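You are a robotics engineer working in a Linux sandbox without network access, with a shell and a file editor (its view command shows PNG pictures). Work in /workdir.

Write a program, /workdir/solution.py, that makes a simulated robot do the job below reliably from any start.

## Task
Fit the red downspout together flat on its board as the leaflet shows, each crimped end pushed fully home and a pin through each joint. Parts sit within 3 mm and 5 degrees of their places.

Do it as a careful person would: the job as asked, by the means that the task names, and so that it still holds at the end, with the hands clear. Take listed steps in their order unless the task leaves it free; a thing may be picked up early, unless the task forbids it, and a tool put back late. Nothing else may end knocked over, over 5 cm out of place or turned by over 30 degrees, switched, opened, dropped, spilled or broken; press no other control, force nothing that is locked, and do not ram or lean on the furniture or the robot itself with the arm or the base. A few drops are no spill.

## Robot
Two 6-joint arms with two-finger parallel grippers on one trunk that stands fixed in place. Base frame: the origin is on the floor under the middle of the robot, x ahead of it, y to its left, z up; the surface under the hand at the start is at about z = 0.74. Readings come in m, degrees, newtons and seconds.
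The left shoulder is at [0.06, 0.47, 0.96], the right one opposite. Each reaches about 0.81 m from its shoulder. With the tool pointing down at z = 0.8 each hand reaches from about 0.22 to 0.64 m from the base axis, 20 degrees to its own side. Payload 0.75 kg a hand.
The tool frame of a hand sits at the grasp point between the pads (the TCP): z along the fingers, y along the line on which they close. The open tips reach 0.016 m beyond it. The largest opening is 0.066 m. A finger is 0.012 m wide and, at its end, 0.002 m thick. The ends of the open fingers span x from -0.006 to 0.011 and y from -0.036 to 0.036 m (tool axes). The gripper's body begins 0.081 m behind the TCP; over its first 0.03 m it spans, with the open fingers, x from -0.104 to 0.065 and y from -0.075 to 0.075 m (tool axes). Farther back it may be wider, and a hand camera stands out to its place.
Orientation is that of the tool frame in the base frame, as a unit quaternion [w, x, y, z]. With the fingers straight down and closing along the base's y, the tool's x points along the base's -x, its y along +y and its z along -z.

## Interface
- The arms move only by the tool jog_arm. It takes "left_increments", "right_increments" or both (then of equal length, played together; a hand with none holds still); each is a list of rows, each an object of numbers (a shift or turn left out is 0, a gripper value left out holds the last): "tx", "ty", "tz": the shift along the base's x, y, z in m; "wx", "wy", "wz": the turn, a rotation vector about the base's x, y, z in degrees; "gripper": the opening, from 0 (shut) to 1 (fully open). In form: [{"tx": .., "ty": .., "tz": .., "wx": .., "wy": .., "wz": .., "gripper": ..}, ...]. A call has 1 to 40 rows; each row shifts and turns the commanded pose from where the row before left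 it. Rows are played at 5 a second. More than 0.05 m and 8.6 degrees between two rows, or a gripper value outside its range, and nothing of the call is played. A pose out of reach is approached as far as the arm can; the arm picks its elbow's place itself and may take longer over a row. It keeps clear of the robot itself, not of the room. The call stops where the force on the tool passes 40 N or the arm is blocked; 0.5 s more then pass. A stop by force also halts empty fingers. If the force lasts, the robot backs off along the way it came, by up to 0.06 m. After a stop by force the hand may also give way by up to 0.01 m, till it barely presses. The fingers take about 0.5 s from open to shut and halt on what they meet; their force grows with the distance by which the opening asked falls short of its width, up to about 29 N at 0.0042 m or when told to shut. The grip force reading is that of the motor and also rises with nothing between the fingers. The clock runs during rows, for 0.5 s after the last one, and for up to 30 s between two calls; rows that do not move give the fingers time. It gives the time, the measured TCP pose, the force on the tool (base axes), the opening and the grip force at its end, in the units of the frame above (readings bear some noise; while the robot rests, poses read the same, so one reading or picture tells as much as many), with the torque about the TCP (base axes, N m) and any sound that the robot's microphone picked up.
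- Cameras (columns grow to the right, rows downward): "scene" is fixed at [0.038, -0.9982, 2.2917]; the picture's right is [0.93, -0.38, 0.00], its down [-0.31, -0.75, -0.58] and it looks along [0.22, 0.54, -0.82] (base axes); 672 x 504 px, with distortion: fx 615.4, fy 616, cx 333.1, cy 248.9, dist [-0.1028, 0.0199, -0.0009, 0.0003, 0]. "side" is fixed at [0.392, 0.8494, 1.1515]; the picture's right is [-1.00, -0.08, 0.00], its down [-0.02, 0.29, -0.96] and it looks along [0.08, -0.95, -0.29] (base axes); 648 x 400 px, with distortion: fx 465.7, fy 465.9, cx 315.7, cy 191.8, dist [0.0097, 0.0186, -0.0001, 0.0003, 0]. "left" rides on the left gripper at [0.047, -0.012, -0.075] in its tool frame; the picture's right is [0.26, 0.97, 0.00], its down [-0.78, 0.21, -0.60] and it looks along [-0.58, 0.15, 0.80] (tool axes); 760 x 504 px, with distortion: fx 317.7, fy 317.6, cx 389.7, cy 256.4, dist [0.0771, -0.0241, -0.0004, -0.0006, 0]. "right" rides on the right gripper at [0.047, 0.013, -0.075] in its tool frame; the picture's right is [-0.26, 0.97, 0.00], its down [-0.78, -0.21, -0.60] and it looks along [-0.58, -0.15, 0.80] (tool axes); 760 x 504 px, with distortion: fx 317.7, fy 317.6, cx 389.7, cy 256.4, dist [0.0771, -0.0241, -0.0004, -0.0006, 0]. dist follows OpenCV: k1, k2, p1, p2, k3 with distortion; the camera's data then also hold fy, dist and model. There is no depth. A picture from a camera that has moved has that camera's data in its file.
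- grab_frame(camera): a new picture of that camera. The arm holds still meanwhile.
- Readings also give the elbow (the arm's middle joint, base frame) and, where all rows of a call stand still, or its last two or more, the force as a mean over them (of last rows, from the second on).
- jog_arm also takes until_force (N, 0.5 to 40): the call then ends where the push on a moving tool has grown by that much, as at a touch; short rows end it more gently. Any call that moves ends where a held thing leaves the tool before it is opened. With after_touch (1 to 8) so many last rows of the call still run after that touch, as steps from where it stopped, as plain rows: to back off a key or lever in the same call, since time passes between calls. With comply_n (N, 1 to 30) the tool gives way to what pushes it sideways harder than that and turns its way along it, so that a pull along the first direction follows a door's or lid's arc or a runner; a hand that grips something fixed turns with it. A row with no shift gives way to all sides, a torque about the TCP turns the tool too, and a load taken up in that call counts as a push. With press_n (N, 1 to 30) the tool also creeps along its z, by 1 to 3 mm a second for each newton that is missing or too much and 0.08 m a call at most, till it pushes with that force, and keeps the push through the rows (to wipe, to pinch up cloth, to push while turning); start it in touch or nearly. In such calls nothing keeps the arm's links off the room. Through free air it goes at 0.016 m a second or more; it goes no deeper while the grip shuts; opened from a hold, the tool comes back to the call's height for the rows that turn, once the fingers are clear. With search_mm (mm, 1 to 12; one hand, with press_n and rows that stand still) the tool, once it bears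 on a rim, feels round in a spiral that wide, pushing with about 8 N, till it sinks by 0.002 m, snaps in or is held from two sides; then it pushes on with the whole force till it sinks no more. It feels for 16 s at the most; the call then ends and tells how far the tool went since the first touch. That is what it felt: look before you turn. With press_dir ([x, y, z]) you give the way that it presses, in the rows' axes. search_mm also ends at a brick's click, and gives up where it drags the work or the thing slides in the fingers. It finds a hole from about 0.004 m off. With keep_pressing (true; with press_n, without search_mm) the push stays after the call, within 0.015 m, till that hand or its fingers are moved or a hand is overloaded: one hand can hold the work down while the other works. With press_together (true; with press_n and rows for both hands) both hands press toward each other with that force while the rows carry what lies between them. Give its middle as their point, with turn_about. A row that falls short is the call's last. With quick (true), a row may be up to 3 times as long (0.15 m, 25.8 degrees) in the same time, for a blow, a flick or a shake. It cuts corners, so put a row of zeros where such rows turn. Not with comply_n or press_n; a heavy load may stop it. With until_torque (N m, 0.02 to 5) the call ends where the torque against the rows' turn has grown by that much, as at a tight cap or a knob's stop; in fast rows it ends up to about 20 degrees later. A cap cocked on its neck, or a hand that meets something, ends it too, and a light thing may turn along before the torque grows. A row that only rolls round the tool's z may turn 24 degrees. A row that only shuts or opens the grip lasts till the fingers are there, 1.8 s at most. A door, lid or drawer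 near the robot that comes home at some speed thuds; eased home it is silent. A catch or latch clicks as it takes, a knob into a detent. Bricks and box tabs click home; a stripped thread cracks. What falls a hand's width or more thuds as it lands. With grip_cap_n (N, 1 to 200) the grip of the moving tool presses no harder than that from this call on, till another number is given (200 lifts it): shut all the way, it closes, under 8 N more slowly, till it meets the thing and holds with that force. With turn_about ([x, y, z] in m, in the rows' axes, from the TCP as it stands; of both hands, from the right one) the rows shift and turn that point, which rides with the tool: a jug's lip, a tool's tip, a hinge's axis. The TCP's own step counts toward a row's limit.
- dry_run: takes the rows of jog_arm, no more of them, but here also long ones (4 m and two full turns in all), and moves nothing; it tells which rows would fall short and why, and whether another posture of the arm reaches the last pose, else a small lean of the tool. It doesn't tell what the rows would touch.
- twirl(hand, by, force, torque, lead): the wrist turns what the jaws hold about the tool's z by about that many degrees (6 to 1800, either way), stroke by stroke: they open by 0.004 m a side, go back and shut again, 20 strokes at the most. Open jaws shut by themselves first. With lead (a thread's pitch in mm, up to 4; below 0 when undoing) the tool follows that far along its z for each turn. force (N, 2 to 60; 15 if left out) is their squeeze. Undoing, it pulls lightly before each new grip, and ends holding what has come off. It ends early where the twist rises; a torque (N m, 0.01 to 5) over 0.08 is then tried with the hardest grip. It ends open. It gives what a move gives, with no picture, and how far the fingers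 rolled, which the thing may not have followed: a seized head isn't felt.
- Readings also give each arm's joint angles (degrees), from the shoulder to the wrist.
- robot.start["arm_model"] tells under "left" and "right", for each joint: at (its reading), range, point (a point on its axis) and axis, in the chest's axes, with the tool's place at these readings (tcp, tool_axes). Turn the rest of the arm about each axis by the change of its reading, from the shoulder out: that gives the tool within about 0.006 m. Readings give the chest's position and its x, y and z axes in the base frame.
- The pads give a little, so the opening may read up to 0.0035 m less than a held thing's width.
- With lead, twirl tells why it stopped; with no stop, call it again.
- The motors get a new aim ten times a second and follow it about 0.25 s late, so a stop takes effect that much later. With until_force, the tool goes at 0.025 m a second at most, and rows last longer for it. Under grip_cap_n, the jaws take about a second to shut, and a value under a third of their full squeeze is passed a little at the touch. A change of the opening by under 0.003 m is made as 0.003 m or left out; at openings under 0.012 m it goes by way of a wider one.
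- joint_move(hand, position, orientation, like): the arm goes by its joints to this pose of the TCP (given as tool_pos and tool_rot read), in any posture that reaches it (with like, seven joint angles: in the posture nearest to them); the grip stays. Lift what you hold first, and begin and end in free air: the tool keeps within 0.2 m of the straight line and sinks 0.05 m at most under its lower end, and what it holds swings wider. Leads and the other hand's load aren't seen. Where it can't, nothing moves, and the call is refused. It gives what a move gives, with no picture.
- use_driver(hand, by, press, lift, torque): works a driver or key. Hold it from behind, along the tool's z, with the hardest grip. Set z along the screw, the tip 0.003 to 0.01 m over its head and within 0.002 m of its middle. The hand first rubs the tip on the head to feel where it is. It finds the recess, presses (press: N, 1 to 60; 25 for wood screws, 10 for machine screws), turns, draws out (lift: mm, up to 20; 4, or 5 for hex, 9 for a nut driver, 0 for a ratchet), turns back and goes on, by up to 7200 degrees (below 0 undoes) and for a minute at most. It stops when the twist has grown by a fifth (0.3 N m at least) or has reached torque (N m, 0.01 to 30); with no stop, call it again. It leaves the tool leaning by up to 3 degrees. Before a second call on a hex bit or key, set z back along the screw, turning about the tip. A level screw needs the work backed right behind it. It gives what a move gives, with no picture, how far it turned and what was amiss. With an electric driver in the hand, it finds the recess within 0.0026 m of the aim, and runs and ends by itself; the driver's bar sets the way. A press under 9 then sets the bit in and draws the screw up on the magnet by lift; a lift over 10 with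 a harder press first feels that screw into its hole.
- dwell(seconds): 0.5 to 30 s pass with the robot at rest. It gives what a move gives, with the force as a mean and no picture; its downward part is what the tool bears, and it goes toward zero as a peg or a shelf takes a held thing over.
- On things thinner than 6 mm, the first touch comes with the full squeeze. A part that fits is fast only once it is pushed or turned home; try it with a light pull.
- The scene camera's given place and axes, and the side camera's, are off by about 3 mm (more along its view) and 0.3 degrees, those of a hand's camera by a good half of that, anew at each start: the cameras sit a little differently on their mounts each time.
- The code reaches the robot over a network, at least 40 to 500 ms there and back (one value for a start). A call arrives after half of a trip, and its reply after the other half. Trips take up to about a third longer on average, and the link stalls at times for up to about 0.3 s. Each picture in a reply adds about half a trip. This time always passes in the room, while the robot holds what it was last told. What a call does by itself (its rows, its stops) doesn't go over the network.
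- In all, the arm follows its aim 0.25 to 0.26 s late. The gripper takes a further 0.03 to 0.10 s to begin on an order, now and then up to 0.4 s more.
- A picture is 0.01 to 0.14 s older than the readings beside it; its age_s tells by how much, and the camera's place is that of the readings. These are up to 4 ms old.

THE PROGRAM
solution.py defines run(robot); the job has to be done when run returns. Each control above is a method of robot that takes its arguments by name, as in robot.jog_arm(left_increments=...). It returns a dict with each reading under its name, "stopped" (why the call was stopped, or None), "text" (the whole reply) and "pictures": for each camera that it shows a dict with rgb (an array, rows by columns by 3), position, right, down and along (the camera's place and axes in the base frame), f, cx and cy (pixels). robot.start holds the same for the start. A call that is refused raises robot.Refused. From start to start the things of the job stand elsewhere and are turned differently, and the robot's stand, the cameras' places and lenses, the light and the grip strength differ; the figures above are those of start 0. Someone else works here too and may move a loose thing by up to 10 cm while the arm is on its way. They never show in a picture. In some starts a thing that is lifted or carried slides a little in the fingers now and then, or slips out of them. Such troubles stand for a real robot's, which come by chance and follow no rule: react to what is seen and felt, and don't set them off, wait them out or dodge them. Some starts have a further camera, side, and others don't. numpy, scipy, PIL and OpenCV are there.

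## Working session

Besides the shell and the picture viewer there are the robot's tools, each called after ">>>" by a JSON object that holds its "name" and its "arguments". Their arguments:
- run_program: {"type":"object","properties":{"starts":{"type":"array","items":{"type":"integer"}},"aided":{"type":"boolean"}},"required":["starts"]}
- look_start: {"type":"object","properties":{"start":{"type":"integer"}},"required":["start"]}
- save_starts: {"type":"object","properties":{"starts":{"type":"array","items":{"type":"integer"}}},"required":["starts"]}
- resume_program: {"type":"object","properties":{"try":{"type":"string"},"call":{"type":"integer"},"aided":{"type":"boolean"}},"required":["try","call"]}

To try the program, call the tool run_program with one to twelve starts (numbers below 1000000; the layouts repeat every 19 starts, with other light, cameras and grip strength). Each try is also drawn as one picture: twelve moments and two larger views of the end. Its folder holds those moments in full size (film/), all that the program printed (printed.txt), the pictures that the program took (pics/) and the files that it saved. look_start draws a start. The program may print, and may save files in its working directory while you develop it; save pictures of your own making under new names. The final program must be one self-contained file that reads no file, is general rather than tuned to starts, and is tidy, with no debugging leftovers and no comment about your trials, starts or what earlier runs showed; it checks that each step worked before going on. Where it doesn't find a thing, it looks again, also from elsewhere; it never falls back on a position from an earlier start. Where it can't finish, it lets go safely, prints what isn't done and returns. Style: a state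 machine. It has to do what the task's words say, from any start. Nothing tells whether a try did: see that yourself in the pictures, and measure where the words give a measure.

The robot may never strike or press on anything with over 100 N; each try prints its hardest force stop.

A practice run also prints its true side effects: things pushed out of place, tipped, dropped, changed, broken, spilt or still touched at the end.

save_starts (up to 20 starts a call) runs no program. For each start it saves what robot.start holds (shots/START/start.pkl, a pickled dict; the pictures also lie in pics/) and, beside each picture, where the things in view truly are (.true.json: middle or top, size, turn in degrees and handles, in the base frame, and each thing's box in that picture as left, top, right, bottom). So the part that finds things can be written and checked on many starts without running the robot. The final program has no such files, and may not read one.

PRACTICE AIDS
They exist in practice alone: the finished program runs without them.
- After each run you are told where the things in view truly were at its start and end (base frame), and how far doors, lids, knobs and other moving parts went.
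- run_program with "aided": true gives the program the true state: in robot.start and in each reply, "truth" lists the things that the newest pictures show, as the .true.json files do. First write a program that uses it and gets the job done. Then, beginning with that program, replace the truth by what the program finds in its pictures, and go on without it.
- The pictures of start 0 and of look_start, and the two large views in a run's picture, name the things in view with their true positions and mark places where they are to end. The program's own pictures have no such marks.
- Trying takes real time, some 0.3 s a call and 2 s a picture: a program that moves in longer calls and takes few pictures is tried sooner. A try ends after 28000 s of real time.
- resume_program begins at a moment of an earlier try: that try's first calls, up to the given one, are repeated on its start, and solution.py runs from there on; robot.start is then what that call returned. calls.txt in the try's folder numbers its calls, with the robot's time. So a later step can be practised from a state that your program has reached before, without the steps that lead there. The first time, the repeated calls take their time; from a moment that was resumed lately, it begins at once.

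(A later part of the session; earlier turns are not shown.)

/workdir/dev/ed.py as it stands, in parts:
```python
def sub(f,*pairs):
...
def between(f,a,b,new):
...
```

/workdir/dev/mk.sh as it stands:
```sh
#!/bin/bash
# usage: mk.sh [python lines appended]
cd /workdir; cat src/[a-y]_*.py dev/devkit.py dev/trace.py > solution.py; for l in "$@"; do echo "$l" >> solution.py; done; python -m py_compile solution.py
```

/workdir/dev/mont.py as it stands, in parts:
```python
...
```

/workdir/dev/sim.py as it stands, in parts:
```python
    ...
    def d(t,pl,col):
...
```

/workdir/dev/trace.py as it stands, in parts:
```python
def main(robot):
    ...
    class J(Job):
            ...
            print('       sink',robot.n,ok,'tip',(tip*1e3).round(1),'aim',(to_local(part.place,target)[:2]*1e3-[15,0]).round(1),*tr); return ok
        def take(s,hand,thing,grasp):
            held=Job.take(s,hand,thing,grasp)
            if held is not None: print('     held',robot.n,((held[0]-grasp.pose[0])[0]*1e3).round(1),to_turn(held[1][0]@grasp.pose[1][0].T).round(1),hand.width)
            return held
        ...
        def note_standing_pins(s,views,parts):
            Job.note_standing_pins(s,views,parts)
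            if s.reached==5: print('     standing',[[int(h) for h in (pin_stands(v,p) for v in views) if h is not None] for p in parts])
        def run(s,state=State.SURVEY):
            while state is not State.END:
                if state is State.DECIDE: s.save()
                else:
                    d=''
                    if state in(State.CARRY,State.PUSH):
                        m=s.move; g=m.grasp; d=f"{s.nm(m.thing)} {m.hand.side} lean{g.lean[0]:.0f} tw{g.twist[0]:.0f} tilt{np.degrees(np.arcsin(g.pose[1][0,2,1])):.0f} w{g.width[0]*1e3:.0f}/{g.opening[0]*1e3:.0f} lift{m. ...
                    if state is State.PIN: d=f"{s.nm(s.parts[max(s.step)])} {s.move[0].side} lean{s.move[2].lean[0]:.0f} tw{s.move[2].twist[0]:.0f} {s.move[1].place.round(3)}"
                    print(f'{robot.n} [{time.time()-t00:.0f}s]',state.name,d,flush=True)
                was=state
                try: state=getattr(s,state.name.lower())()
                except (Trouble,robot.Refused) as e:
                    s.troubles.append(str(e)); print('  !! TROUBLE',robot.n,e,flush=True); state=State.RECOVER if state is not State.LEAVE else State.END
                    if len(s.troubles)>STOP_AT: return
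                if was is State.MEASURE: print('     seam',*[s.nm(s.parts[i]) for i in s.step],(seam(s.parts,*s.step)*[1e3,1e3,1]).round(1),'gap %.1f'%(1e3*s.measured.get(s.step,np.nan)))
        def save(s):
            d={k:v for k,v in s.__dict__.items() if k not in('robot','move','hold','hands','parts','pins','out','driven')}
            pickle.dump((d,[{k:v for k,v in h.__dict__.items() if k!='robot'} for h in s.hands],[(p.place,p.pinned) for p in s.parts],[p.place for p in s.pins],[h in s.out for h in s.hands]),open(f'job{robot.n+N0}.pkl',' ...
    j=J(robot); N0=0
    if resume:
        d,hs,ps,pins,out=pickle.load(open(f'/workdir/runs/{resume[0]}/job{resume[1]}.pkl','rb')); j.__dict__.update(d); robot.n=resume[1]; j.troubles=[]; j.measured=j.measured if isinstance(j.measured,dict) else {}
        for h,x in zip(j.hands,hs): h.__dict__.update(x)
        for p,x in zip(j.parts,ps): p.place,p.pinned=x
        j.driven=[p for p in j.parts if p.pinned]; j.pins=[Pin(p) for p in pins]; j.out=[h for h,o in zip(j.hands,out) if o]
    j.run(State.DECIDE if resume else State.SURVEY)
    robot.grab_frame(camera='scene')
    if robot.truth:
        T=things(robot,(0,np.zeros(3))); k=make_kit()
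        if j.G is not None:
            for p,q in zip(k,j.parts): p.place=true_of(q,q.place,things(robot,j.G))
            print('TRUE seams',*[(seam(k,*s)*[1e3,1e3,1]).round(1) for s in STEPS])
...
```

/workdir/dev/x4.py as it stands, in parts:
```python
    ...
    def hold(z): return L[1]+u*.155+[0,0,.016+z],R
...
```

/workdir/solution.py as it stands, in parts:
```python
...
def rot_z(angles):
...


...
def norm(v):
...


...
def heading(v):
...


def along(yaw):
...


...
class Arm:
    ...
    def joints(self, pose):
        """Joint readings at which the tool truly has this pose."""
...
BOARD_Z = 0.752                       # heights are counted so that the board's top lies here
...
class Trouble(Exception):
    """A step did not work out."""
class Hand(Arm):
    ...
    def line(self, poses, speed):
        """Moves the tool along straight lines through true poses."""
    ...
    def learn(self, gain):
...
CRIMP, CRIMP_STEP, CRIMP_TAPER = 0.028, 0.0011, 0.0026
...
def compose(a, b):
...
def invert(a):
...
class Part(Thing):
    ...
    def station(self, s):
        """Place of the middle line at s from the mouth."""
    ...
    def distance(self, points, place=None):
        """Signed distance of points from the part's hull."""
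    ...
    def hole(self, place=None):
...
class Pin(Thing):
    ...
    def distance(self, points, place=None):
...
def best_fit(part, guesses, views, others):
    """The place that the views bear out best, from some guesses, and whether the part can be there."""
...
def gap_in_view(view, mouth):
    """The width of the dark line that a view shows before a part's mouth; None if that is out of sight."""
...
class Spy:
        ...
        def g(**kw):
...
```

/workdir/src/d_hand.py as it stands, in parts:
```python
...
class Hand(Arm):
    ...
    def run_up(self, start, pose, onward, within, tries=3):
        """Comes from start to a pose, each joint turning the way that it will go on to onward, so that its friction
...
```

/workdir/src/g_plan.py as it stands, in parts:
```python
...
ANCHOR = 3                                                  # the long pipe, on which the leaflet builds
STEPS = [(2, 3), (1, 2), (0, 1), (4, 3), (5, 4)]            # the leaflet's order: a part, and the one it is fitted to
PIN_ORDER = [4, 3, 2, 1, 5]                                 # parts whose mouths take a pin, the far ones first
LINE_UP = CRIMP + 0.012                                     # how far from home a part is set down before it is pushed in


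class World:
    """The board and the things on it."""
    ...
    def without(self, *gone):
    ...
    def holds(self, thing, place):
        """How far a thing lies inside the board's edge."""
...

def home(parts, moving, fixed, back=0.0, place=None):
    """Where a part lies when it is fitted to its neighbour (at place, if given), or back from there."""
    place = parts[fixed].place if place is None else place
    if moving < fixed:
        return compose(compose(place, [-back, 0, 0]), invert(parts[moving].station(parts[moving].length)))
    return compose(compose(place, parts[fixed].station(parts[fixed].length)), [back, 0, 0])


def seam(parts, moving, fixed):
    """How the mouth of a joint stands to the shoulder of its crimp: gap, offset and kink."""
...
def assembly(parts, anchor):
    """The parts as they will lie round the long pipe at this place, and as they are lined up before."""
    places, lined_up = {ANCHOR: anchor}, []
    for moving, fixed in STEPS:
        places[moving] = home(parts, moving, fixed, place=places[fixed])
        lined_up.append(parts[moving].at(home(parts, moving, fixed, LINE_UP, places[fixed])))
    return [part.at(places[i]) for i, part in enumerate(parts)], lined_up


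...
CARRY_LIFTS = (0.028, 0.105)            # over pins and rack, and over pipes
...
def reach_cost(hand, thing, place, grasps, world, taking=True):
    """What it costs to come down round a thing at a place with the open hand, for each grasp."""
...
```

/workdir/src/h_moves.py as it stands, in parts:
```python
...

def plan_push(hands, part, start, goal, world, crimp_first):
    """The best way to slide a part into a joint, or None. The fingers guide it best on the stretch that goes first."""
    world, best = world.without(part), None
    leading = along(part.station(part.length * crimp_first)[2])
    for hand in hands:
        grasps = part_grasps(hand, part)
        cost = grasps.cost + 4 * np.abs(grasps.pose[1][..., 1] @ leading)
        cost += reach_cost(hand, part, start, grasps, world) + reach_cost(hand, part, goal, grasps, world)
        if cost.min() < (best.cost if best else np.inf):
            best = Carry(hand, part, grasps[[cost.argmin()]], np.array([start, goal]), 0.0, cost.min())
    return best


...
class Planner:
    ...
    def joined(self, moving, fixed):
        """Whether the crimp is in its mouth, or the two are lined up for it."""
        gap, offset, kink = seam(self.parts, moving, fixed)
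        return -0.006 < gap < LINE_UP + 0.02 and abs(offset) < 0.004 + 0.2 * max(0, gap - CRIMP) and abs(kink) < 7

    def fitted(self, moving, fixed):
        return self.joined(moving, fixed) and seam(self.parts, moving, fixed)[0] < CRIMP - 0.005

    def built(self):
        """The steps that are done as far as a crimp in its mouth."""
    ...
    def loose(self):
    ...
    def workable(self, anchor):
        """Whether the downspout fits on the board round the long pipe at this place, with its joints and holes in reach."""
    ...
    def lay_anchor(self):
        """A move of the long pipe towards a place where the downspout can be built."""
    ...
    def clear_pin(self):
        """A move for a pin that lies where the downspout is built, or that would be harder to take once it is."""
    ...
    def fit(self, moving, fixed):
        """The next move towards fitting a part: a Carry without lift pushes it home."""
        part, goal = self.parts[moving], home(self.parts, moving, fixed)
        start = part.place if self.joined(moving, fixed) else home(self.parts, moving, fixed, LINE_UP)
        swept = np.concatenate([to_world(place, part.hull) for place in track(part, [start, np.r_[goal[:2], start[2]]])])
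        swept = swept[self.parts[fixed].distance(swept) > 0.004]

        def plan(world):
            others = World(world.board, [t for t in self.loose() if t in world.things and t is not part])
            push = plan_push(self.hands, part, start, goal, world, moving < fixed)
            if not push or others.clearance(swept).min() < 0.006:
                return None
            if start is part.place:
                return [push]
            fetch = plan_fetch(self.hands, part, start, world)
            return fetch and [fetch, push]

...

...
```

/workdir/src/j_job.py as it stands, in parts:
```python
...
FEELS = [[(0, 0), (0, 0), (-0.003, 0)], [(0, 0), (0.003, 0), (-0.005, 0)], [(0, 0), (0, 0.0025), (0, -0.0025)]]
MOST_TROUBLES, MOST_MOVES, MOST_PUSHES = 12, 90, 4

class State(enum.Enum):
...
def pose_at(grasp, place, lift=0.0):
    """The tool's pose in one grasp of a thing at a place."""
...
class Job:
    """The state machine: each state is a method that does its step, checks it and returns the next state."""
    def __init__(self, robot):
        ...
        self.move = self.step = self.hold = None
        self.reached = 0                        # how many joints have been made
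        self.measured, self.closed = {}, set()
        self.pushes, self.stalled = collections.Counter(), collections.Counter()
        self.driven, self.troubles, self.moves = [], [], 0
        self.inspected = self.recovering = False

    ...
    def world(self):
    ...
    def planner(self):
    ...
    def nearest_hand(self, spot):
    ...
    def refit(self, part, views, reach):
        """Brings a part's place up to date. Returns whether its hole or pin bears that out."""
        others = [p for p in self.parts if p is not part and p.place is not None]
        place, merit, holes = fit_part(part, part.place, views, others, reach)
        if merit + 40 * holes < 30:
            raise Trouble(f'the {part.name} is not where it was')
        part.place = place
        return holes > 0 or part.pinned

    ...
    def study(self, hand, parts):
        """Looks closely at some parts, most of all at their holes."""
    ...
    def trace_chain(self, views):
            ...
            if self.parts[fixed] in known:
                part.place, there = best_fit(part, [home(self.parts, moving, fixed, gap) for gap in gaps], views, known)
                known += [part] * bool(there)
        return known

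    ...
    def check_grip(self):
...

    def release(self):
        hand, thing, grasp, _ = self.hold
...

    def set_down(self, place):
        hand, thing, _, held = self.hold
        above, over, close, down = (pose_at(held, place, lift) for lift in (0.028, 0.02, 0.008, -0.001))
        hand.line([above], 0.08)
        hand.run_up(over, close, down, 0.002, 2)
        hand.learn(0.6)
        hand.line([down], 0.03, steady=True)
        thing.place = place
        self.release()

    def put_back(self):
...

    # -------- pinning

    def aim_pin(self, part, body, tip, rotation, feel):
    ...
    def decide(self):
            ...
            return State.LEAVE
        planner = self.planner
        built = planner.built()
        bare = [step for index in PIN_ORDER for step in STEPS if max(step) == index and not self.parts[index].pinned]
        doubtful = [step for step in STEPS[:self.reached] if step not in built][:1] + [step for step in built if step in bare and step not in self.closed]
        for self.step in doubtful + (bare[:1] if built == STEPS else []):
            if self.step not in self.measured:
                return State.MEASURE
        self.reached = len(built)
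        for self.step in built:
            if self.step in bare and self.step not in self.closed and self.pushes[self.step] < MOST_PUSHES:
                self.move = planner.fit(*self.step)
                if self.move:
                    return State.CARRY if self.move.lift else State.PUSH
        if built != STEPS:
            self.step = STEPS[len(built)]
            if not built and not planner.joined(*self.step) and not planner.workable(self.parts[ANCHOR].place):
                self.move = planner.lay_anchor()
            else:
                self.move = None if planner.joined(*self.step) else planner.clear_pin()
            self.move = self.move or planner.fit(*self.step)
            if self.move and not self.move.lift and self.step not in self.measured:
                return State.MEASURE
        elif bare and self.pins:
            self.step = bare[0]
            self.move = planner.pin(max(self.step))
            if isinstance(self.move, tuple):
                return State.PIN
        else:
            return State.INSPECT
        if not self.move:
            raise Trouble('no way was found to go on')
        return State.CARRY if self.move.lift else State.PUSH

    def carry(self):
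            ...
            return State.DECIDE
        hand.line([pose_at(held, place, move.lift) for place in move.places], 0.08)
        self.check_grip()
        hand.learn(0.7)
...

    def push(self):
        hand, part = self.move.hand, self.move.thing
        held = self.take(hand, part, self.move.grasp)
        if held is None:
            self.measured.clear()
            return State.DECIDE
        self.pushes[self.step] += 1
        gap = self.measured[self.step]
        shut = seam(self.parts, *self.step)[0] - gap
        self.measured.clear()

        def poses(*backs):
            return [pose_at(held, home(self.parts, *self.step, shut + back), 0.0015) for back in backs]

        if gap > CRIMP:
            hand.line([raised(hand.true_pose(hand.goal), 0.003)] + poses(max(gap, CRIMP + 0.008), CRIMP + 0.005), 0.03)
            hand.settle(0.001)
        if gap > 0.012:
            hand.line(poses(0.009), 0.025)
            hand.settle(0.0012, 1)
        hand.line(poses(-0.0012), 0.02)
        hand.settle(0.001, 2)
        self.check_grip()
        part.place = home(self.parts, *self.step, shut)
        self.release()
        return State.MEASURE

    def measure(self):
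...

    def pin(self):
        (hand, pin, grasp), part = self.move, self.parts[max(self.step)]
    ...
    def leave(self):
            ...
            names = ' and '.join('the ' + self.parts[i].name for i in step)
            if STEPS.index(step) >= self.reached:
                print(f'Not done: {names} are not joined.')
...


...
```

```bash
cd /workdir && cat dev/e1.py dev/pushes.py dev/ed.py dev/lib.py dev/devkit.py; ls runs | tail -14
```

```text
def xpush(self):
    hand,part=self.move.hand,self.move.thing
    held=self.take(hand,part,self.move.grasp); gap=self.measured[self.step]; shut=seam(self.parts,*self.step)[0]-gap
    crimp=self.parts[min(self.step)]; ax=rot_z(compose(crimp.place,crimp.station(crimp.length))[2])
    def go(back,lift):
        q=hand.joints(pose_at(held,home(self.parts,*self.step,shut+back),lift)); push=np.tanh((q-hand.goal)/.02)
        aim=hand.aim(q,push); shift,turn=aim[0]-hand.command[0],to_turn(aim[1]@hand.command[1].T); hand.command=aim; hand.goal=q
        hand.play([dict(zip(ROW_KEYS,map(float,np.r_[shift,turn])))]+[{}])
        g,p=hand.true_pose(q),hand.pose
        print('   %4.1f %4.1f'%(back*1e3,lift*1e3),'err',((p[0]-g[0])@ax*1e3).round(1),(to_turn(p[1]@g[1].T)@ax).round(1),'dq',(hand.q-q).round(2),'push',push.round(1))
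    for lift in (.008,-.002):
        for b in list(np.arange(.04,.066,.003))+list(np.arange(.064,.039,-.003)): go(b,lift)
    for b in np.arange(.037,-.003,-.003): go(b,-.002)
    self.pushes[self.step]+=1; self.measured.clear(); part.place=home(self.parts,*self.step,shut); self.release()
    self.measure(); print('gap',self.measured,seam(self.parts,*self.step),self.parts[self.step[1]].place)
    return State.END
Job.push=xpush
exec(open('/workdir/dev/lib.py').read())
import re
for run in sys.argv[1:]:
    txt=open(f'/workdir/runs/{run}/printed.txt').read().split('\n'); log={n:(k,kw,r) for n,k,kw,r in pickle.load(open(f'/workdir/runs/{run}/log.pkl','rb'))}
    jobs=sorted(int(f.split('job')[-1][:-4]) for f in glob.glob(f'/workdir/runs/{run}/job*.pkl'))
    for i,l in enumerate(txt):
        m=re.match(r'(\d+) \[\d+s\] PUSH (\w) (\w+) lean(\S+) .*cost(\S+)',l)
        if not m: continue
        n0,nm,side=int(m[1]),m[2],m[3]; h=[re.match(r'\s+held (\d+)',x) for x in txt[i+1:i+4]]; h=[x for x in h if x]
        if not h: continue
        n1=int(h[0][1]); j,arms=offjob(run,n0); mv='BSALCM'.index(nm); step=[s for s in STEPS if s[0]==mv][0]
        nx=[x for x in jobs if x>n1]
        if not nx: continue
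        j2,_=offjob(run,nx[0]); hs=pickle.load(open(f'/workdir/runs/{run}/job{n0}.pkl','rb'))[1]
        class R: start=None
        crimp=j.parts[min(step)]; ax=compose(crimp.place,crimp.station(crimp.length)); sg=1 if step[0]<step[1] else -1
        part=j.parts[mv]; nose=to_world(part.place,np.r_[part.station(part.length*(sg>0))[:2],BOARD_Z]); tr=[]
        for n in range(n1,n1+20):
            k,kw,r=log[n]
            if k!='jog_arm' or r[side+'_width']>.06: break
            R.start=r; hd=Hand(side,R); hd.errors=[x for x in hs if x['side']==side][0]['errors']; p,M=hd.pose
            if n==n1: loc=(nose-p)@M; M0=M
            d=(p+M@loc-nose)@rot_z(ax[2])*1e3; t=to_turn(M@M0.T)@rot_z(ax[2]); tr.append((d[0]*sg,d[1],d[2],t[2],t[1]*sg))
        tr=np.array(tr); g0=j.measured.get(step,np.nan)*1e3; s0=seam(j.parts,*step)
        f0,f1=j.parts[step[1]],j2.parts[step[1]]
        if f1.place is None or j2.parts[mv].place is None: continue
        e0,e1=(compose(f.place,f.station(f.length*(sg<0))) for f in(f0,f1)); sh=relative(e0,e1)*[1e3*sg,1e3,1]
        g1=j2.measured.get(step,seam(j2.parts,*step)[0])*1e3
        print(run[-3:],n0,nm,'lean%3s'%m[4],'c',m[5],'gap %4.1f->%4.1f'%(g0,g1),'off %.1f'%(s0[1]*1e3),'shove',sh.round(1),'| go',tr[1:,0].round().astype(int),'z',tr[1:,2].round(1),'lat',(tr[1:,1]-sg*s0[1]*1e3).round(1))
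def sub(f,*pairs):
    f='/workdir/'+f; s=open(f).read()
    for a,b in pairs:
        assert s.count(a)==1,(f,a,s.count(a))
        s=s.replace(a,b)
    open(f,'w').write(s)
def between(f,a,b,new):
    f='/workdir/'+f; s=open(f).read(); assert s.count(a)==1,(a,s.count(a)); i=s.index(a); j=s.index(b,i) if b else len(s)
    open(f,'w').write(s[:i]+new+s[j:])
import glob,pickle,json,sys,time
exec(''.join(open(f).read() for f in sorted(glob.glob('/workdir/src/[a-y]_*.py'))))
np.set_printoptions(precision=4,suppress=True,linewidth=200)
sys.path.insert(0,'/workdir/dev')
from mont import mont
from PIL import Image
exec(open('/workdir/dev/devkit.py').read())
def arms_of(f):
    hs,kw=pickle.load(open(f,'rb')); arms={}
    for d in hs: a=Arm(d['side']); a.errors=d['errors']; arms[d['side']]=a
    return arms,kw
def pic(f):
    j=json.load(open(f[:-4]+'.json')); j['rgb']=np.array(Image.open(f).convert('RGB')); j['position']=np.array(j['position']); return j
def views_of(run,arms):
    return {f.split('/')[-1][:-4]:View(arms[f.split('_')[-1][:-4]],pic(f)) for f in sorted(glob.glob(f'/workdir/runs/{run}/pics/*.png')) if f.split('_')[-1][:-4] in arms and '/000_' not in f}
def show(v,k=2,g=.75): return (255*(cv2.resize(v.rgb,None,fx=k,fy=k,interpolation=cv2.INTER_CUBIC)/255.)**g).astype(np.uint8)
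def draw(im,v,P,col=(0,255,255),k=2,r=1):
    for u in v.project(np.array(P).reshape(-1,3)):
        if abs(u).max()<5000: cv2.circle(im,(int(u[0]*k+(k-1)/2+.5),int(u[1]*k+(k-1)/2+.5)),r,col,-1)
def survey(run):
    arms,kw=arms_of(f'/workdir/runs/{run}/rig.pkl'); V=list(views_of(run,arms).values())
    if len(V)==19: V.pop(9)
    for v,(p,a) in zip(V,kw['poses']): v.place,v.axes=p,a
    class R: truth=kw.get('first',kw['truth'])
    return arms,V,things(R,kw['G'])
RUNS=[f'023_start{n}' for n in range(19,29)]
def jobstate(run,call):
    d,hs,ps,pins,out=pickle.load(open(f'/workdir/runs/{run}/job{call}.pkl','rb')); arms={}
    for x in hs: a=Arm(x['side']); a.errors=x['errors']; a.tint=x['tint']; arms[a.side]=a
    kit=make_kit()
    for p,x in zip(kit,ps): p.place,p.pinned=x
    return d,arms,kit,[Pin(p) for p in pins]
def picmap(run):
    """call number -> picture file"""
    log=pickle.load(open(f'/workdir/runs/{run}/log.pkl','rb')); calls=[n for n,k,kw,r in log if k=='grab_frame']
    fs=sorted(glob.glob(f'/workdir/runs/{run}/pics/*.png'),key=lambda f:int(f.split('/')[-1].split('_')[0]))
    fs=[f for f in fs if '/000_' not in f]
    return dict(zip(calls[::-1],fs[::-1]))
def view_at(run,call,arms):
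    f=picmap(run)[call]; return View(arms[f.split('_')[-1][:-4]],pic(f))
def offjob(run,call):
    d,arms,kit,pins=jobstate(run,call); j=Job.__new__(Job); j.__dict__.update(d); j.hands=list(arms.values()); j.parts,j.pins=kit,pins; return j,arms
def truth_at(run,a,b,G):
    """things as last told between calls a and b"""
    out=[]
    for n,k,kw,r in pickle.load(open(f'/workdir/runs/{run}/log.pkl','rb')):
        if a<=n<=b and r.get('truth'):
            class R: truth=r['truth']
            for t in things(R,G): out=[o for o in out if not(o['name']==t['name'] and norm(o['p']-t['p'])<.02)]+[t]
    return out
def errs(j,T): return ' '.join('BSALCM'[i]+(str((relative(true_of(p,p.place,T),p.place)*[1e3,1e3,1]).round(1)) if p.place is not None else '-') for i,p in enumerate(j.parts))
import pickle,os,sys,time
np.set_printoptions(precision=4,suppress=True,linewidth=200)
class Spy:
    """counts calls, keeps replies"""
    def __init__(s,robot): s._r=robot; s.start=robot.start; s.Refused=robot.Refused; s.n=0; s.truth=robot.start.get('truth'); s.log=[]
    def __getattr__(s,k):
        f=getattr(s._r,k)
        def g(**kw):
            r=f(**kw); s.n+=1
            if r.get('truth'): s.truth=r['truth']
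            s.log.append((s.n,k,kw,{a:b for a,b in r.items() if a!='pictures'})); s.last=r
            return r
        return g
def anchor(views,board):
    """my world <- true world, by the dev map"""
    sys.path.insert(0,'/workdir/dev'); import grain,__main__; __main__.Map=grain.Map
    m=pickle.load(open('/workdir/dev/map.pkl','rb')); B=(board['centre'][0],board['centre'][1],board['yaw']+90); out=[]
    for v in views:
        c=grain.Cam(dict(rgb=v.rgb,f=v.lens[0,0],fy=v.lens[1,1],cx=v.lens[0,2],cy=v.lens[1,2],dist=v.dist,position=v.place,right=v.axes[:,0],down=v.axes[:,1],along=v.axes[:,2]))
        grain.to_board(c,B); ncc,_=m.search(c,yaws=(-1.5,0,1.5),tilts=(0,),rng=10)
        if ncc<.7: continue
        R=rot_z(B[2])@c.R; t=rot_z(B[2])@c.t+[B[0],B[1],0]; D=v.axes@R.T; o=np.r_[B[:2],.752]
        out.append(np.r_[heading(D[:,0]),(v.place+D@(o-t))[:2]])
    a=np.median(out,0); return a[0],np.r_[a[1:],0]-rot_z(a[0])@[B[0],B[1],0]
def save_rig(rig,name,**kw):
    pickle.dump(([{k:v for k,v in h.__dict__.items() if k!='robot'} for h in rig.hands],kw),open(name,'wb')); print('saved',name,'at call',rig.robot.n)
def load_rig(robot,name):
    rig=Rig(robot); hs,kw=pickle.load(open(name,'rb'))
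    for h,d in zip(rig.hands,hs): h.__dict__.update(d)
    return rig,kw
def say(rig,h,tag=''):
    g=h.true_pose(h.goal); p=h.pose; r=rig.reply
    extra=[l for l in r['text'].split('\n') if not l.startswith(('time_s','left_','right_','chest','left joints allow','right joints allow'))]
    print(rig.robot.n,tag,h.side[0],p[0],'err',((p[0]-g[0])*1e3).round(1),to_turn(p[1]@g[1].T).round(1),'F',h.force.round(1),'w',h.width,r[h.side+'_gripper_force'],r['stopped'] or '',extra or '')
def things(robot,G):
    out=[]
    for t in robot.truth: out.append(dict(t,p=rot_z(G[0])@t['centre']+G[1],a=t.get('yaw',0)+G[0]))
    return out
def scene(rig,names=('pipe','elbow'),cam='scene'):
    rig.robot.grab_frame(camera=cam); print('   truth',rig.robot.n,[(t['name'].replace('red ','')[:5],*t['centre'],t['yaw'],t['tilt']) for t in rig.robot.truth if any(n in t['name'] for n in names)])
def centre_line(kind,s):
    """point and heading at arc length s"""
    if kind==0 or s<.04: return np.array([s,0,0]),0
    a=min(np.degrees((s-.04)/.055),75); e=max(0,s-.04-np.radians(75)*.055)
    return np.array([.04+.055*np.sin(np.radians(a)),kind*.055*(1-np.cos(np.radians(a))),0])+e*along(kind*a),kind*a
def part(t):
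    if 'elbow' in t['name']:
        k=-1 if t['tilt']>90 else 1; m=t['p']-rot_z(t['a'])@[.0652,k*.0366,0]
    else: k=0; m=t['p']-along(t['a'])*t['size'][0]/2
    return k,m,t['a']
EL=.04+np.radians(75)*.055+.025
def run(robot):
    robot=Spy(robot)
    try: main(robot)
    finally: pickle.dump(robot.log,open('log.pkl','wb'))
def fresh_rig(robot,name):
    rig=Rig(robot); hs,kw=pickle.load(open(name,'rb'))
    for h,d in zip(rig.hands,hs): h.errors=d['errors']; h.command=h.aim(h.q,np.zeros(6))
    return rig,kw
def true_places(T):
    out=[]
    for t in T:
        if 'red' in t['name'] and ('pipe' in t['name'] or 'elbow' in t['name']):
            k,m,a=part(t); out.append((k,t['size'][0],np.r_[m[:2],a]))
    return out
def true_of(p,place,T):
    c=[q for k,l,q in true_places(T) if k==p.bend and (k or abs(l-p.length-CRIMP)<.01)]
    return min(c,key=lambda q:np.linalg.norm(q[:2]-place[:2]))
def true_pins(T): return [np.r_[(t['p']-.005*along(t['a']+90))[:2],t['a']+90] for t in T if 'pin' in t['name'] and t['tilt']>45]
025_start11
026_start11
027_start11
028_start100
028_start101
028_start102
028_start103
028_start104
028_start105
028_start106
028_start107
028_start108
028_start109
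029_start101
```

View /workdir/start0/pics/000_scene.png

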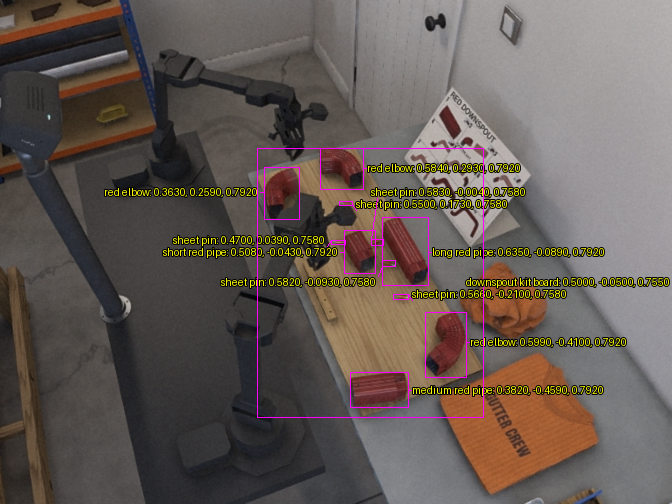

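```bash
cd /workdir && cat > /tmp/e.py <<'EOF'
import sys; sys.path.insert(0,'/workdir/dev')
from ed import *
sub('src/g_plan.py',
('''def home(parts, moving, fixed, back=0.0, place=None):
    """Where a part lies when it is fitted to its neighbour (at place, if given), or back from there."""
    place = parts[fixed].place if place is None else place
    if moving < fixed:
        return compose(compose(place, [-back, 0, 0]), invert(parts[moving].station(parts[moving].length)))
    return compose(compose(place, parts[fixed].station(parts[fixed].length)), [back, 0, 0])
''','''def home(parts, moving, fixed, gap=0.0, offset=0.0, place=None):
    """Where a part lies when it is fitted to its neighbour (at place, if given), or with a gap and an offset."""
    place = parts[fixed].place if place is None else place
    if moving < fixed:
        return compose(compose(place, [-gap, -offset, 0]), invert(parts[moving].station(parts[moving].length)))
    return compose(compose(place, parts[fixed].station(parts[fixed].length)), [gap, offset, 0])
'''),
("LINE_UP, places[fixed])","LINE_UP, place=places[fixed])"),
("LINE_UP = CRIMP + 0.012                                     # how far from home a part is set down before it is pushed in\n",
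 "LINE_UP = CRIMP + 0.012                                     # how far from home a part is set down before it is pushed in\nENTERED = CRIMP - 0.005                                     # under this gap a crimp is in its mouth\n"))
sub('src/h_moves.py',
('''def plan_push(hands, part, start, goal, world, crimp_first):
    """The best way to slide a part into a joint, or None. The fingers guide it best on the stretch that goes first."""
''','''def plan_push(hands, part, start, goal, world, crimp_first, riders=()):
    """The best way to slide a part into a joint, or None. The fingers guide it best on the stretch that goes first.
    Riders are the parts that hang on it and go along."""
'''),
("reach_cost(hand, part, goal, grasps, world)\n        if cost.min()","reach_cost(hand, part, goal, grasps, world.without(*riders))\n        if cost.min()"),
('''        return -0.006 < gap < LINE_UP + 0.02 and abs(offset) < 0.004 + 0.2 * max(0, gap - CRIMP) and abs(kink) < 7
''','''        play = np.clip(gap, 0, CRIMP) / CRIMP
        return -0.006 < gap < LINE_UP + 0.02 and abs(offset) < 0.005 + 0.004 * play and abs(kink) < 7 + 10 * play
'''),
('''        return self.joined(moving, fixed) and seam(self.parts, moving, fixed)[0] < CRIMP - 0.005
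''','''        return self.parts[max(moving, fixed)].pinned or self.joined(moving, fixed) and seam(self.parts, moving, fixed)[0] < ENTERED
'''),
('''        swept = swept[self.parts[fixed].distance(swept) > 0.004]

        def plan(world):
            others = World(world.board, [t for t in self.loose() if t in world.things and t is not part])
            push = plan_push(self.hands, part, start, goal, world, moving < fixed)
''','''        swept = swept[self.parts[fixed].distance(swept) > 0.004]
        riders = [p for i, p in enumerate(self.parts) if (i - moving) * (moving - fixed) > 0 and p not in self.loose()]

        def plan(world):
            others = World(world.board, [t for t in self.loose() if t in world.things and t is not part])
            push = plan_push(self.hands, part, start, goal, world, moving < fixed, riders)
'''))
f='src/j_job.py'
sub(f,
("MOST_TROUBLES, MOST_MOVES, MOST_PUSHES = 12, 90, 4","GLIDE = 0.0008                              # how far over the board a part is pushed along\nMOST_TROUBLES, MOST_MOVES, MOST_PUSHES = 12, 110, 6"),
('''        self.reached = 0                        # how many joints have been made
        self.measured, self.closed = {}, set()
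''','''        self.built = []                         # the joints that have been made
        self.gaps = {}                          # those measured since a part was last touched
'''),
('''        """Brings a part's place up to date. Returns whether its hole or pin bears that out."""''',
 '''        """Brings a part's place up to date if the views show enough of it. Returns whether its hole or pin bears that out."""'''),
('''        if merit + 40 * holes < 30:
            raise Trouble(f'the {part.name} is not where it was')
        part.place = place
''','''        if merit + 40 * holes < -20:
            raise Trouble(f'the {part.name} is not where it was')
        if merit + 40 * holes > 30:
            part.place = place
'''),
('''                part.place, there = best_fit(part, [home(self.parts, moving, fixed, gap) for gap in gaps], views, known)
''','''                guesses = [home(self.parts, moving, fixed, gap) for gap in gaps] + [part.place] * (part.place is not None)
                part.place, there = best_fit(part, guesses, views, known)
'''),
('''    def release(self):''','''    def held_place(self):
        """Where the hand has what it holds."""
        (p, r), held = self.hold[0].pose, self.hold[3]
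        yaw = heading(r[:, 1]) - heading(held[1][0, :, 1])
        return np.r_[(p - rot_z(yaw) @ held[0][0])[:2], yaw]

    def release(self):'''),
('''        above, over, close, down = (pose_at(held, place, lift) for lift in (0.028, 0.02, 0.008, -0.001))
        hand.line([above], 0.08)
''','''        over, close, down = (pose_at(held, place, lift) for lift in (0.02, 0.008, -0.001))
'''),
('''        thing.place = place
        self.release()
''','''        thing.place = self.held_place()
        self.release()
'''),
('''        self.measured, self.closed = {}, set()
        return State.DECIDE
''','''        self.gaps.clear()
        return State.DECIDE
'''),
('''        hand.line([pose_at(held, place, move.lift) for place in move.places], 0.08)
''','''        hand.line([pose_at(held, place, move.lift) for place in move.places] + [pose_at(held, move.places[-1], CARRY_LIFTS[0])], 0.08)
'''),
('''        self.measured.clear()
        if thing is self.parts[self.step[0]] and''','''        self.gaps.clear()
        if thing is self.parts[self.step[0]] and'''),
('''        self.measured.clear()
        for feel in''','''        self.gaps.clear()
        for feel in'''),
("            if STEPS.index(step) >= self.reached:","            if step not in self.built:"),
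('''    # -------- pinning
''','''    # -------- joining

    def ajar(self, step, next_to_pin):
        """Whether a joint may stand too far open."""
        if step not in self.gaps:
            return next_to_pin or seam(self.parts, *step)[0] > 0.0055
        allowed = 0.0025 if not next_to_pin else 0.0005 if self.stalled[step] else 0.0012
        return self.gaps[step] > allowed and self.pushes[step] < MOST_PUSHES

    def slide_home(self, moving, fixed, shut):
        """Lines the held part up and slides it in short steps until its seam comes to shut, where the joint is closed."""
        hand, part, _, held = self.hold
        part.place = self.held_place()
        gap, offset, _ = seam(self.parts, moving, fixed) - [shut, 0, 0]
        offset *= gap < ENTERED

        def pose(back, lift=GLIDE):
            return pose_at(held, home(self.parts, moving, fixed, shut + back, offset), lift)

        if gap < ENTERED:
            hand.way = 0.7 * np.sign(hand.joints(pose(gap - 0.01)) - hand.joints(pose(gap)))
        else:
            start, gap = max(gap, LINE_UP), CRIMP + 0.003
            for lift, tries in ((0.004, 1), (GLIDE, 3)):
                hand.run_up(pose(start, lift), pose(gap, lift), pose(0, lift), 0.001, tries)
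        unloaded = hand.bias.copy()
        for _ in range(8):
            gap = max(gap - 0.008, -0.001)
            hand.line([pose(gap)], 0.025, steady=True)
            part.place = self.held_place()
            if seam(self.parts, moving, fixed)[0] < shut - 0.0003:
                break
            hand.learn(0.6)
        hand.bias = unloaded

    # -------- pinning
'''))
between(f,"        planner = self.planner\n        built = planner.built()","        if not self.move:\n            raise Trouble('no way",
'''        planner = self.planner
        self.built = built = planner.built()
        bare = [step for index in PIN_ORDER for step in STEPS if max(step) == index and not self.parts[index].pinned]
        for self.step in built:
            if self.step in bare and self.ajar(self.step, built == STEPS and self.step == bare[0]):
                if self.step not in self.gaps:
                    return State.MEASURE
                self.move = planner.fit(*self.step) or planner.fit(*self.step[::-1])
                if self.move:
                    return State.CARRY if self.move.lift else State.PUSH
        if built != STEPS:
            self.step = STEPS[len(built)]
            if self.step not in self.gaps and (self.pushes[self.step] or planner.joined(*self.step)):
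                return State.MEASURE
            if planner.joined(*self.step):
                self.move = None
            elif built or planner.workable(self.parts[ANCHOR].place):
                self.move = planner.clear_pin()
            else:
                self.move = planner.lay_anchor()
            self.move = self.move or planner.fit(*self.step)
        elif bare and self.pins:
            self.step = bare[0]
            self.move = planner.pin(max(self.step))
            if isinstance(self.move, tuple):
                return State.PIN
        else:
            return State.INSPECT
''')
between(f,"    def push(self):","    def pin(self):",
'''    def push(self):
        part, gap = self.move.thing, self.gaps[self.step]
        self.gaps.clear()
        if self.take(self.move.hand, part, self.move.grasp) is None:
            return State.DECIDE
        self.pushes[self.step] += 1
        moving, fixed = self.step if part is self.parts[self.step[0]] else self.step[::-1]
        self.slide_home(moving, fixed, seam(self.parts, moving, fixed)[0] - gap)
        self.check_grip()
        self.release()
        return State.MEASURE

    def measure(self):
        crimp, mouth = (self.parts[i] for i in sorted(self.step))
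        views = self.study(self.nearest_hand(mouth.hole()), [crimp, mouth])
        gap = seam(self.parts, *self.step)[0]
        if gap < CRIMP / 2 and self.planner.joined(*self.step):
            place, _ = best_fit(mouth, [mouth.place, compose(mouth.place, [CRIMP, 0, 0])], views, [crimp])
            if norm(place[:2] - mouth.place[:2]) > CRIMP / 2:       # the hole in a bare crimp passed for the one in the mouth
                raise Trouble(f'the crimp has not gone into the {mouth.name}')
            lines = [line for line in (gap_in_view(view, mouth) for view in views) if line is not None]
            if lines and gap < 0.007:       # the dark line tells narrow gaps best
                gap = np.median(lines) if np.median(lines) < 0.0026 else max(gap, np.median(lines))
        self.gaps[self.step] = gap
        return State.DECIDE

''')
sub('dev/trace.py',
("if s.reached==5:","if len(s.built)==5:"),
("s.measured.get","s.gaps.get"),
("; j.measured=j.measured if isinstance(j.measured,dict) else {}","; j.gaps=d.get('gaps',d.get('measured'))"),
("        if j.G is not None:\n","        if j.G is not None and all(q.place is not None for q in j.parts):\n"),
("        def take(s,hand,thing,grasp):","""        def slide_home(s,moving,fixed,shut):
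            hand,part,_,held=s.hold; old=hand.play; tr=[]; sg=1 if moving<fixed else -1
            nose=np.r_[part.station(part.length*(sg>0))[:2],BOARD_Z]; loc=(nose-held[0][0])@held[1][0]
            def f():
                keep=part.place; part.place=s.held_place(); g=seam(s.parts,moving,fixed); part.place=keep
                tr.append('%.1f/%.1f/%.0f/z%.1f'%((g[0]-shut)*1e3,g[1]*1e3,g[2],((hand.pose[0]+hand.pose[1]@loc)[2]-BOARD_Z)*1e3))
            def pl(r): old(r); f()
            f(); hand.play=pl
            try: Job.slide_home(s,moving,fixed,shut)
            finally: del hand.play; print('       slide',*tr)
        def take(s,hand,thing,grasp):"""))
EOF
python /tmp/e.py && grep -n "measured\|reached\|closed\|settle\|raised" src/*.py; bash dev/mk.sh "STOP_AT=3"; python -m pyflakes solution.py 2>/dev/null | head; cat dev/sim.py | head -60
```

```text
src/d_hand.py:46:            if reply['stopped'] or 'is now the measured one' in reply['text']:
src/j_job.py:46:        self.gaps = {}                          # those measured since a part was last touched
src/j_job.py:260:        """Lines the held part up and slides it in short steps until its seam comes to shut, where the joint is closed."""
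exec(open('/workdir/dev/lib.py').read())
def load(n):
    T=json.load(open(glob.glob(f'/workdir/shots/{n}/pics/*scene.true.json')[0]))['things']
    class R: truth=T
    T=things(R,(0,np.zeros(3))); B=[t for t in T if 'board' in t['name']][0]; board=np.r_[B['p'][:2],B['a']+90]
    kit=make_kit(); P=true_places(T)
    for p in kit:
        c=[q for k,l,q in P if k==p.bend and (k or abs(l-p.length-CRIMP)<.01)]; p.place=max(c,key=lambda q:q[1]*(1 if p is kit[2] else -1))
    return board,kit,[Pin(q) for q in true_pins(T)]
def drawworld(board,kit,pins,move=None,k=600):
    im=np.full((int(.5*k),int(1.0*k),3),255,np.uint8); f=lambda P:(np.c_[.5-to_local(board,P)[:,1],.25-to_local(board,P)[:,0]]*k).astype(np.int32)
    for c,h in((np.zeros(2),BOARD_HALF),(RACK_PLACE[:2],RACK_HALF)): cv2.polylines(im,[f(to_world(board,[[c[0]+a*h[0],c[1]+b*h[1],0] for a,b in((1,1),(1,-1),(-1,-1),(-1,1))]))],True,(150,120,60))
    def d(t,pl,col):
        if isinstance(t,Pin): cv2.polylines(im,[f(to_world(pl,[[-.016,0,0],[.026,0,0]]))],False,col); cv2.polylines(im,[f(to_world(pl,[[-.008,0,0],[.008,0,0]]))],False,col,6)
        else:
            a=t.points([-HALF_WIDTH],0);b=t.points([HALF_WIDTH],0); cv2.polylines(im,[f(to_world(pl,np.r_[a[:-2],t.points([0],0)[-1:],b[-3::-1]]))],True,col)
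    for t in kit+pins: d(t,t.place,(200,0,0))
    if move:
        d(move.thing,move.places[-1],(0,150,0)); cv2.polylines(im,[f(np.array([compose(p,move.thing.middle) for p in move.places]))],False,(0,0,255))
    return im
def simulate(board,kit,pins,hands,ims=None):
    log=[]; worst=0
    for it in range(40):
        pl=Planner(hands,board,kit,pins); built=pl.built(); t0=time.time()
        if not built and not pl.joined(*STEPS[0]) and not pl.workable(kit[3].place): m=pl.lay_anchor()
        elif len(built)<5: m=pl.clear_pin() or pl.fit(*STEPS[len(built)])
        else:
            todo=[i for i in PIN_ORDER if not kit[i].pinned]
            if not todo: return True,log
            m=pl.pin(todo[0])
            if isinstance(m,tuple): kit[todo[0]].pinned=True; pins.remove(m[1]); log.append(f'PIN{m[0].side[0]}{int(m[2].lean[0])}'); continue
        if ims is not None: ims.append(drawworld(board,kit,pins,m))
        if m is None: return False,log
        dt=time.time()-t0; g=m.grasp
        nm='p' if isinstance(m.thing,Pin) else 'BSALCM'[kit.index(m.thing)]
        log.append(f"{nm}{'>' if m.lift==0 else '^' if m.lift>.05 else '-'}{m.hand.side[0]}{int(g.lean[0])}"+(f't{int(g.twist[0])}' if g.twist[0] else '')+('T' if abs(g.pose[1][0,2,1])>.1 else '')+('E' if .03<g.width[0]<.05 else '')+f'({m.cost:.1f})'+(f'[{dt:.0f}s]' if dt>3 else ''))
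        m.thing.place=m.places[-1]
    return False,log
if __name__=='__main__':
    hands=[Arm('left'),Arm('right')]
    for n in map(int,sys.argv[1:]) if len(sys.argv)>1 else range(19):
        ims=[]; t0=time.time(); ok,log=simulate(*load(n),hands,ims); print(n,ok,round(time.time()-t0),*log,flush=True)
    mont(ims,'/workdir/tmp/a.png',3,None,1)
```

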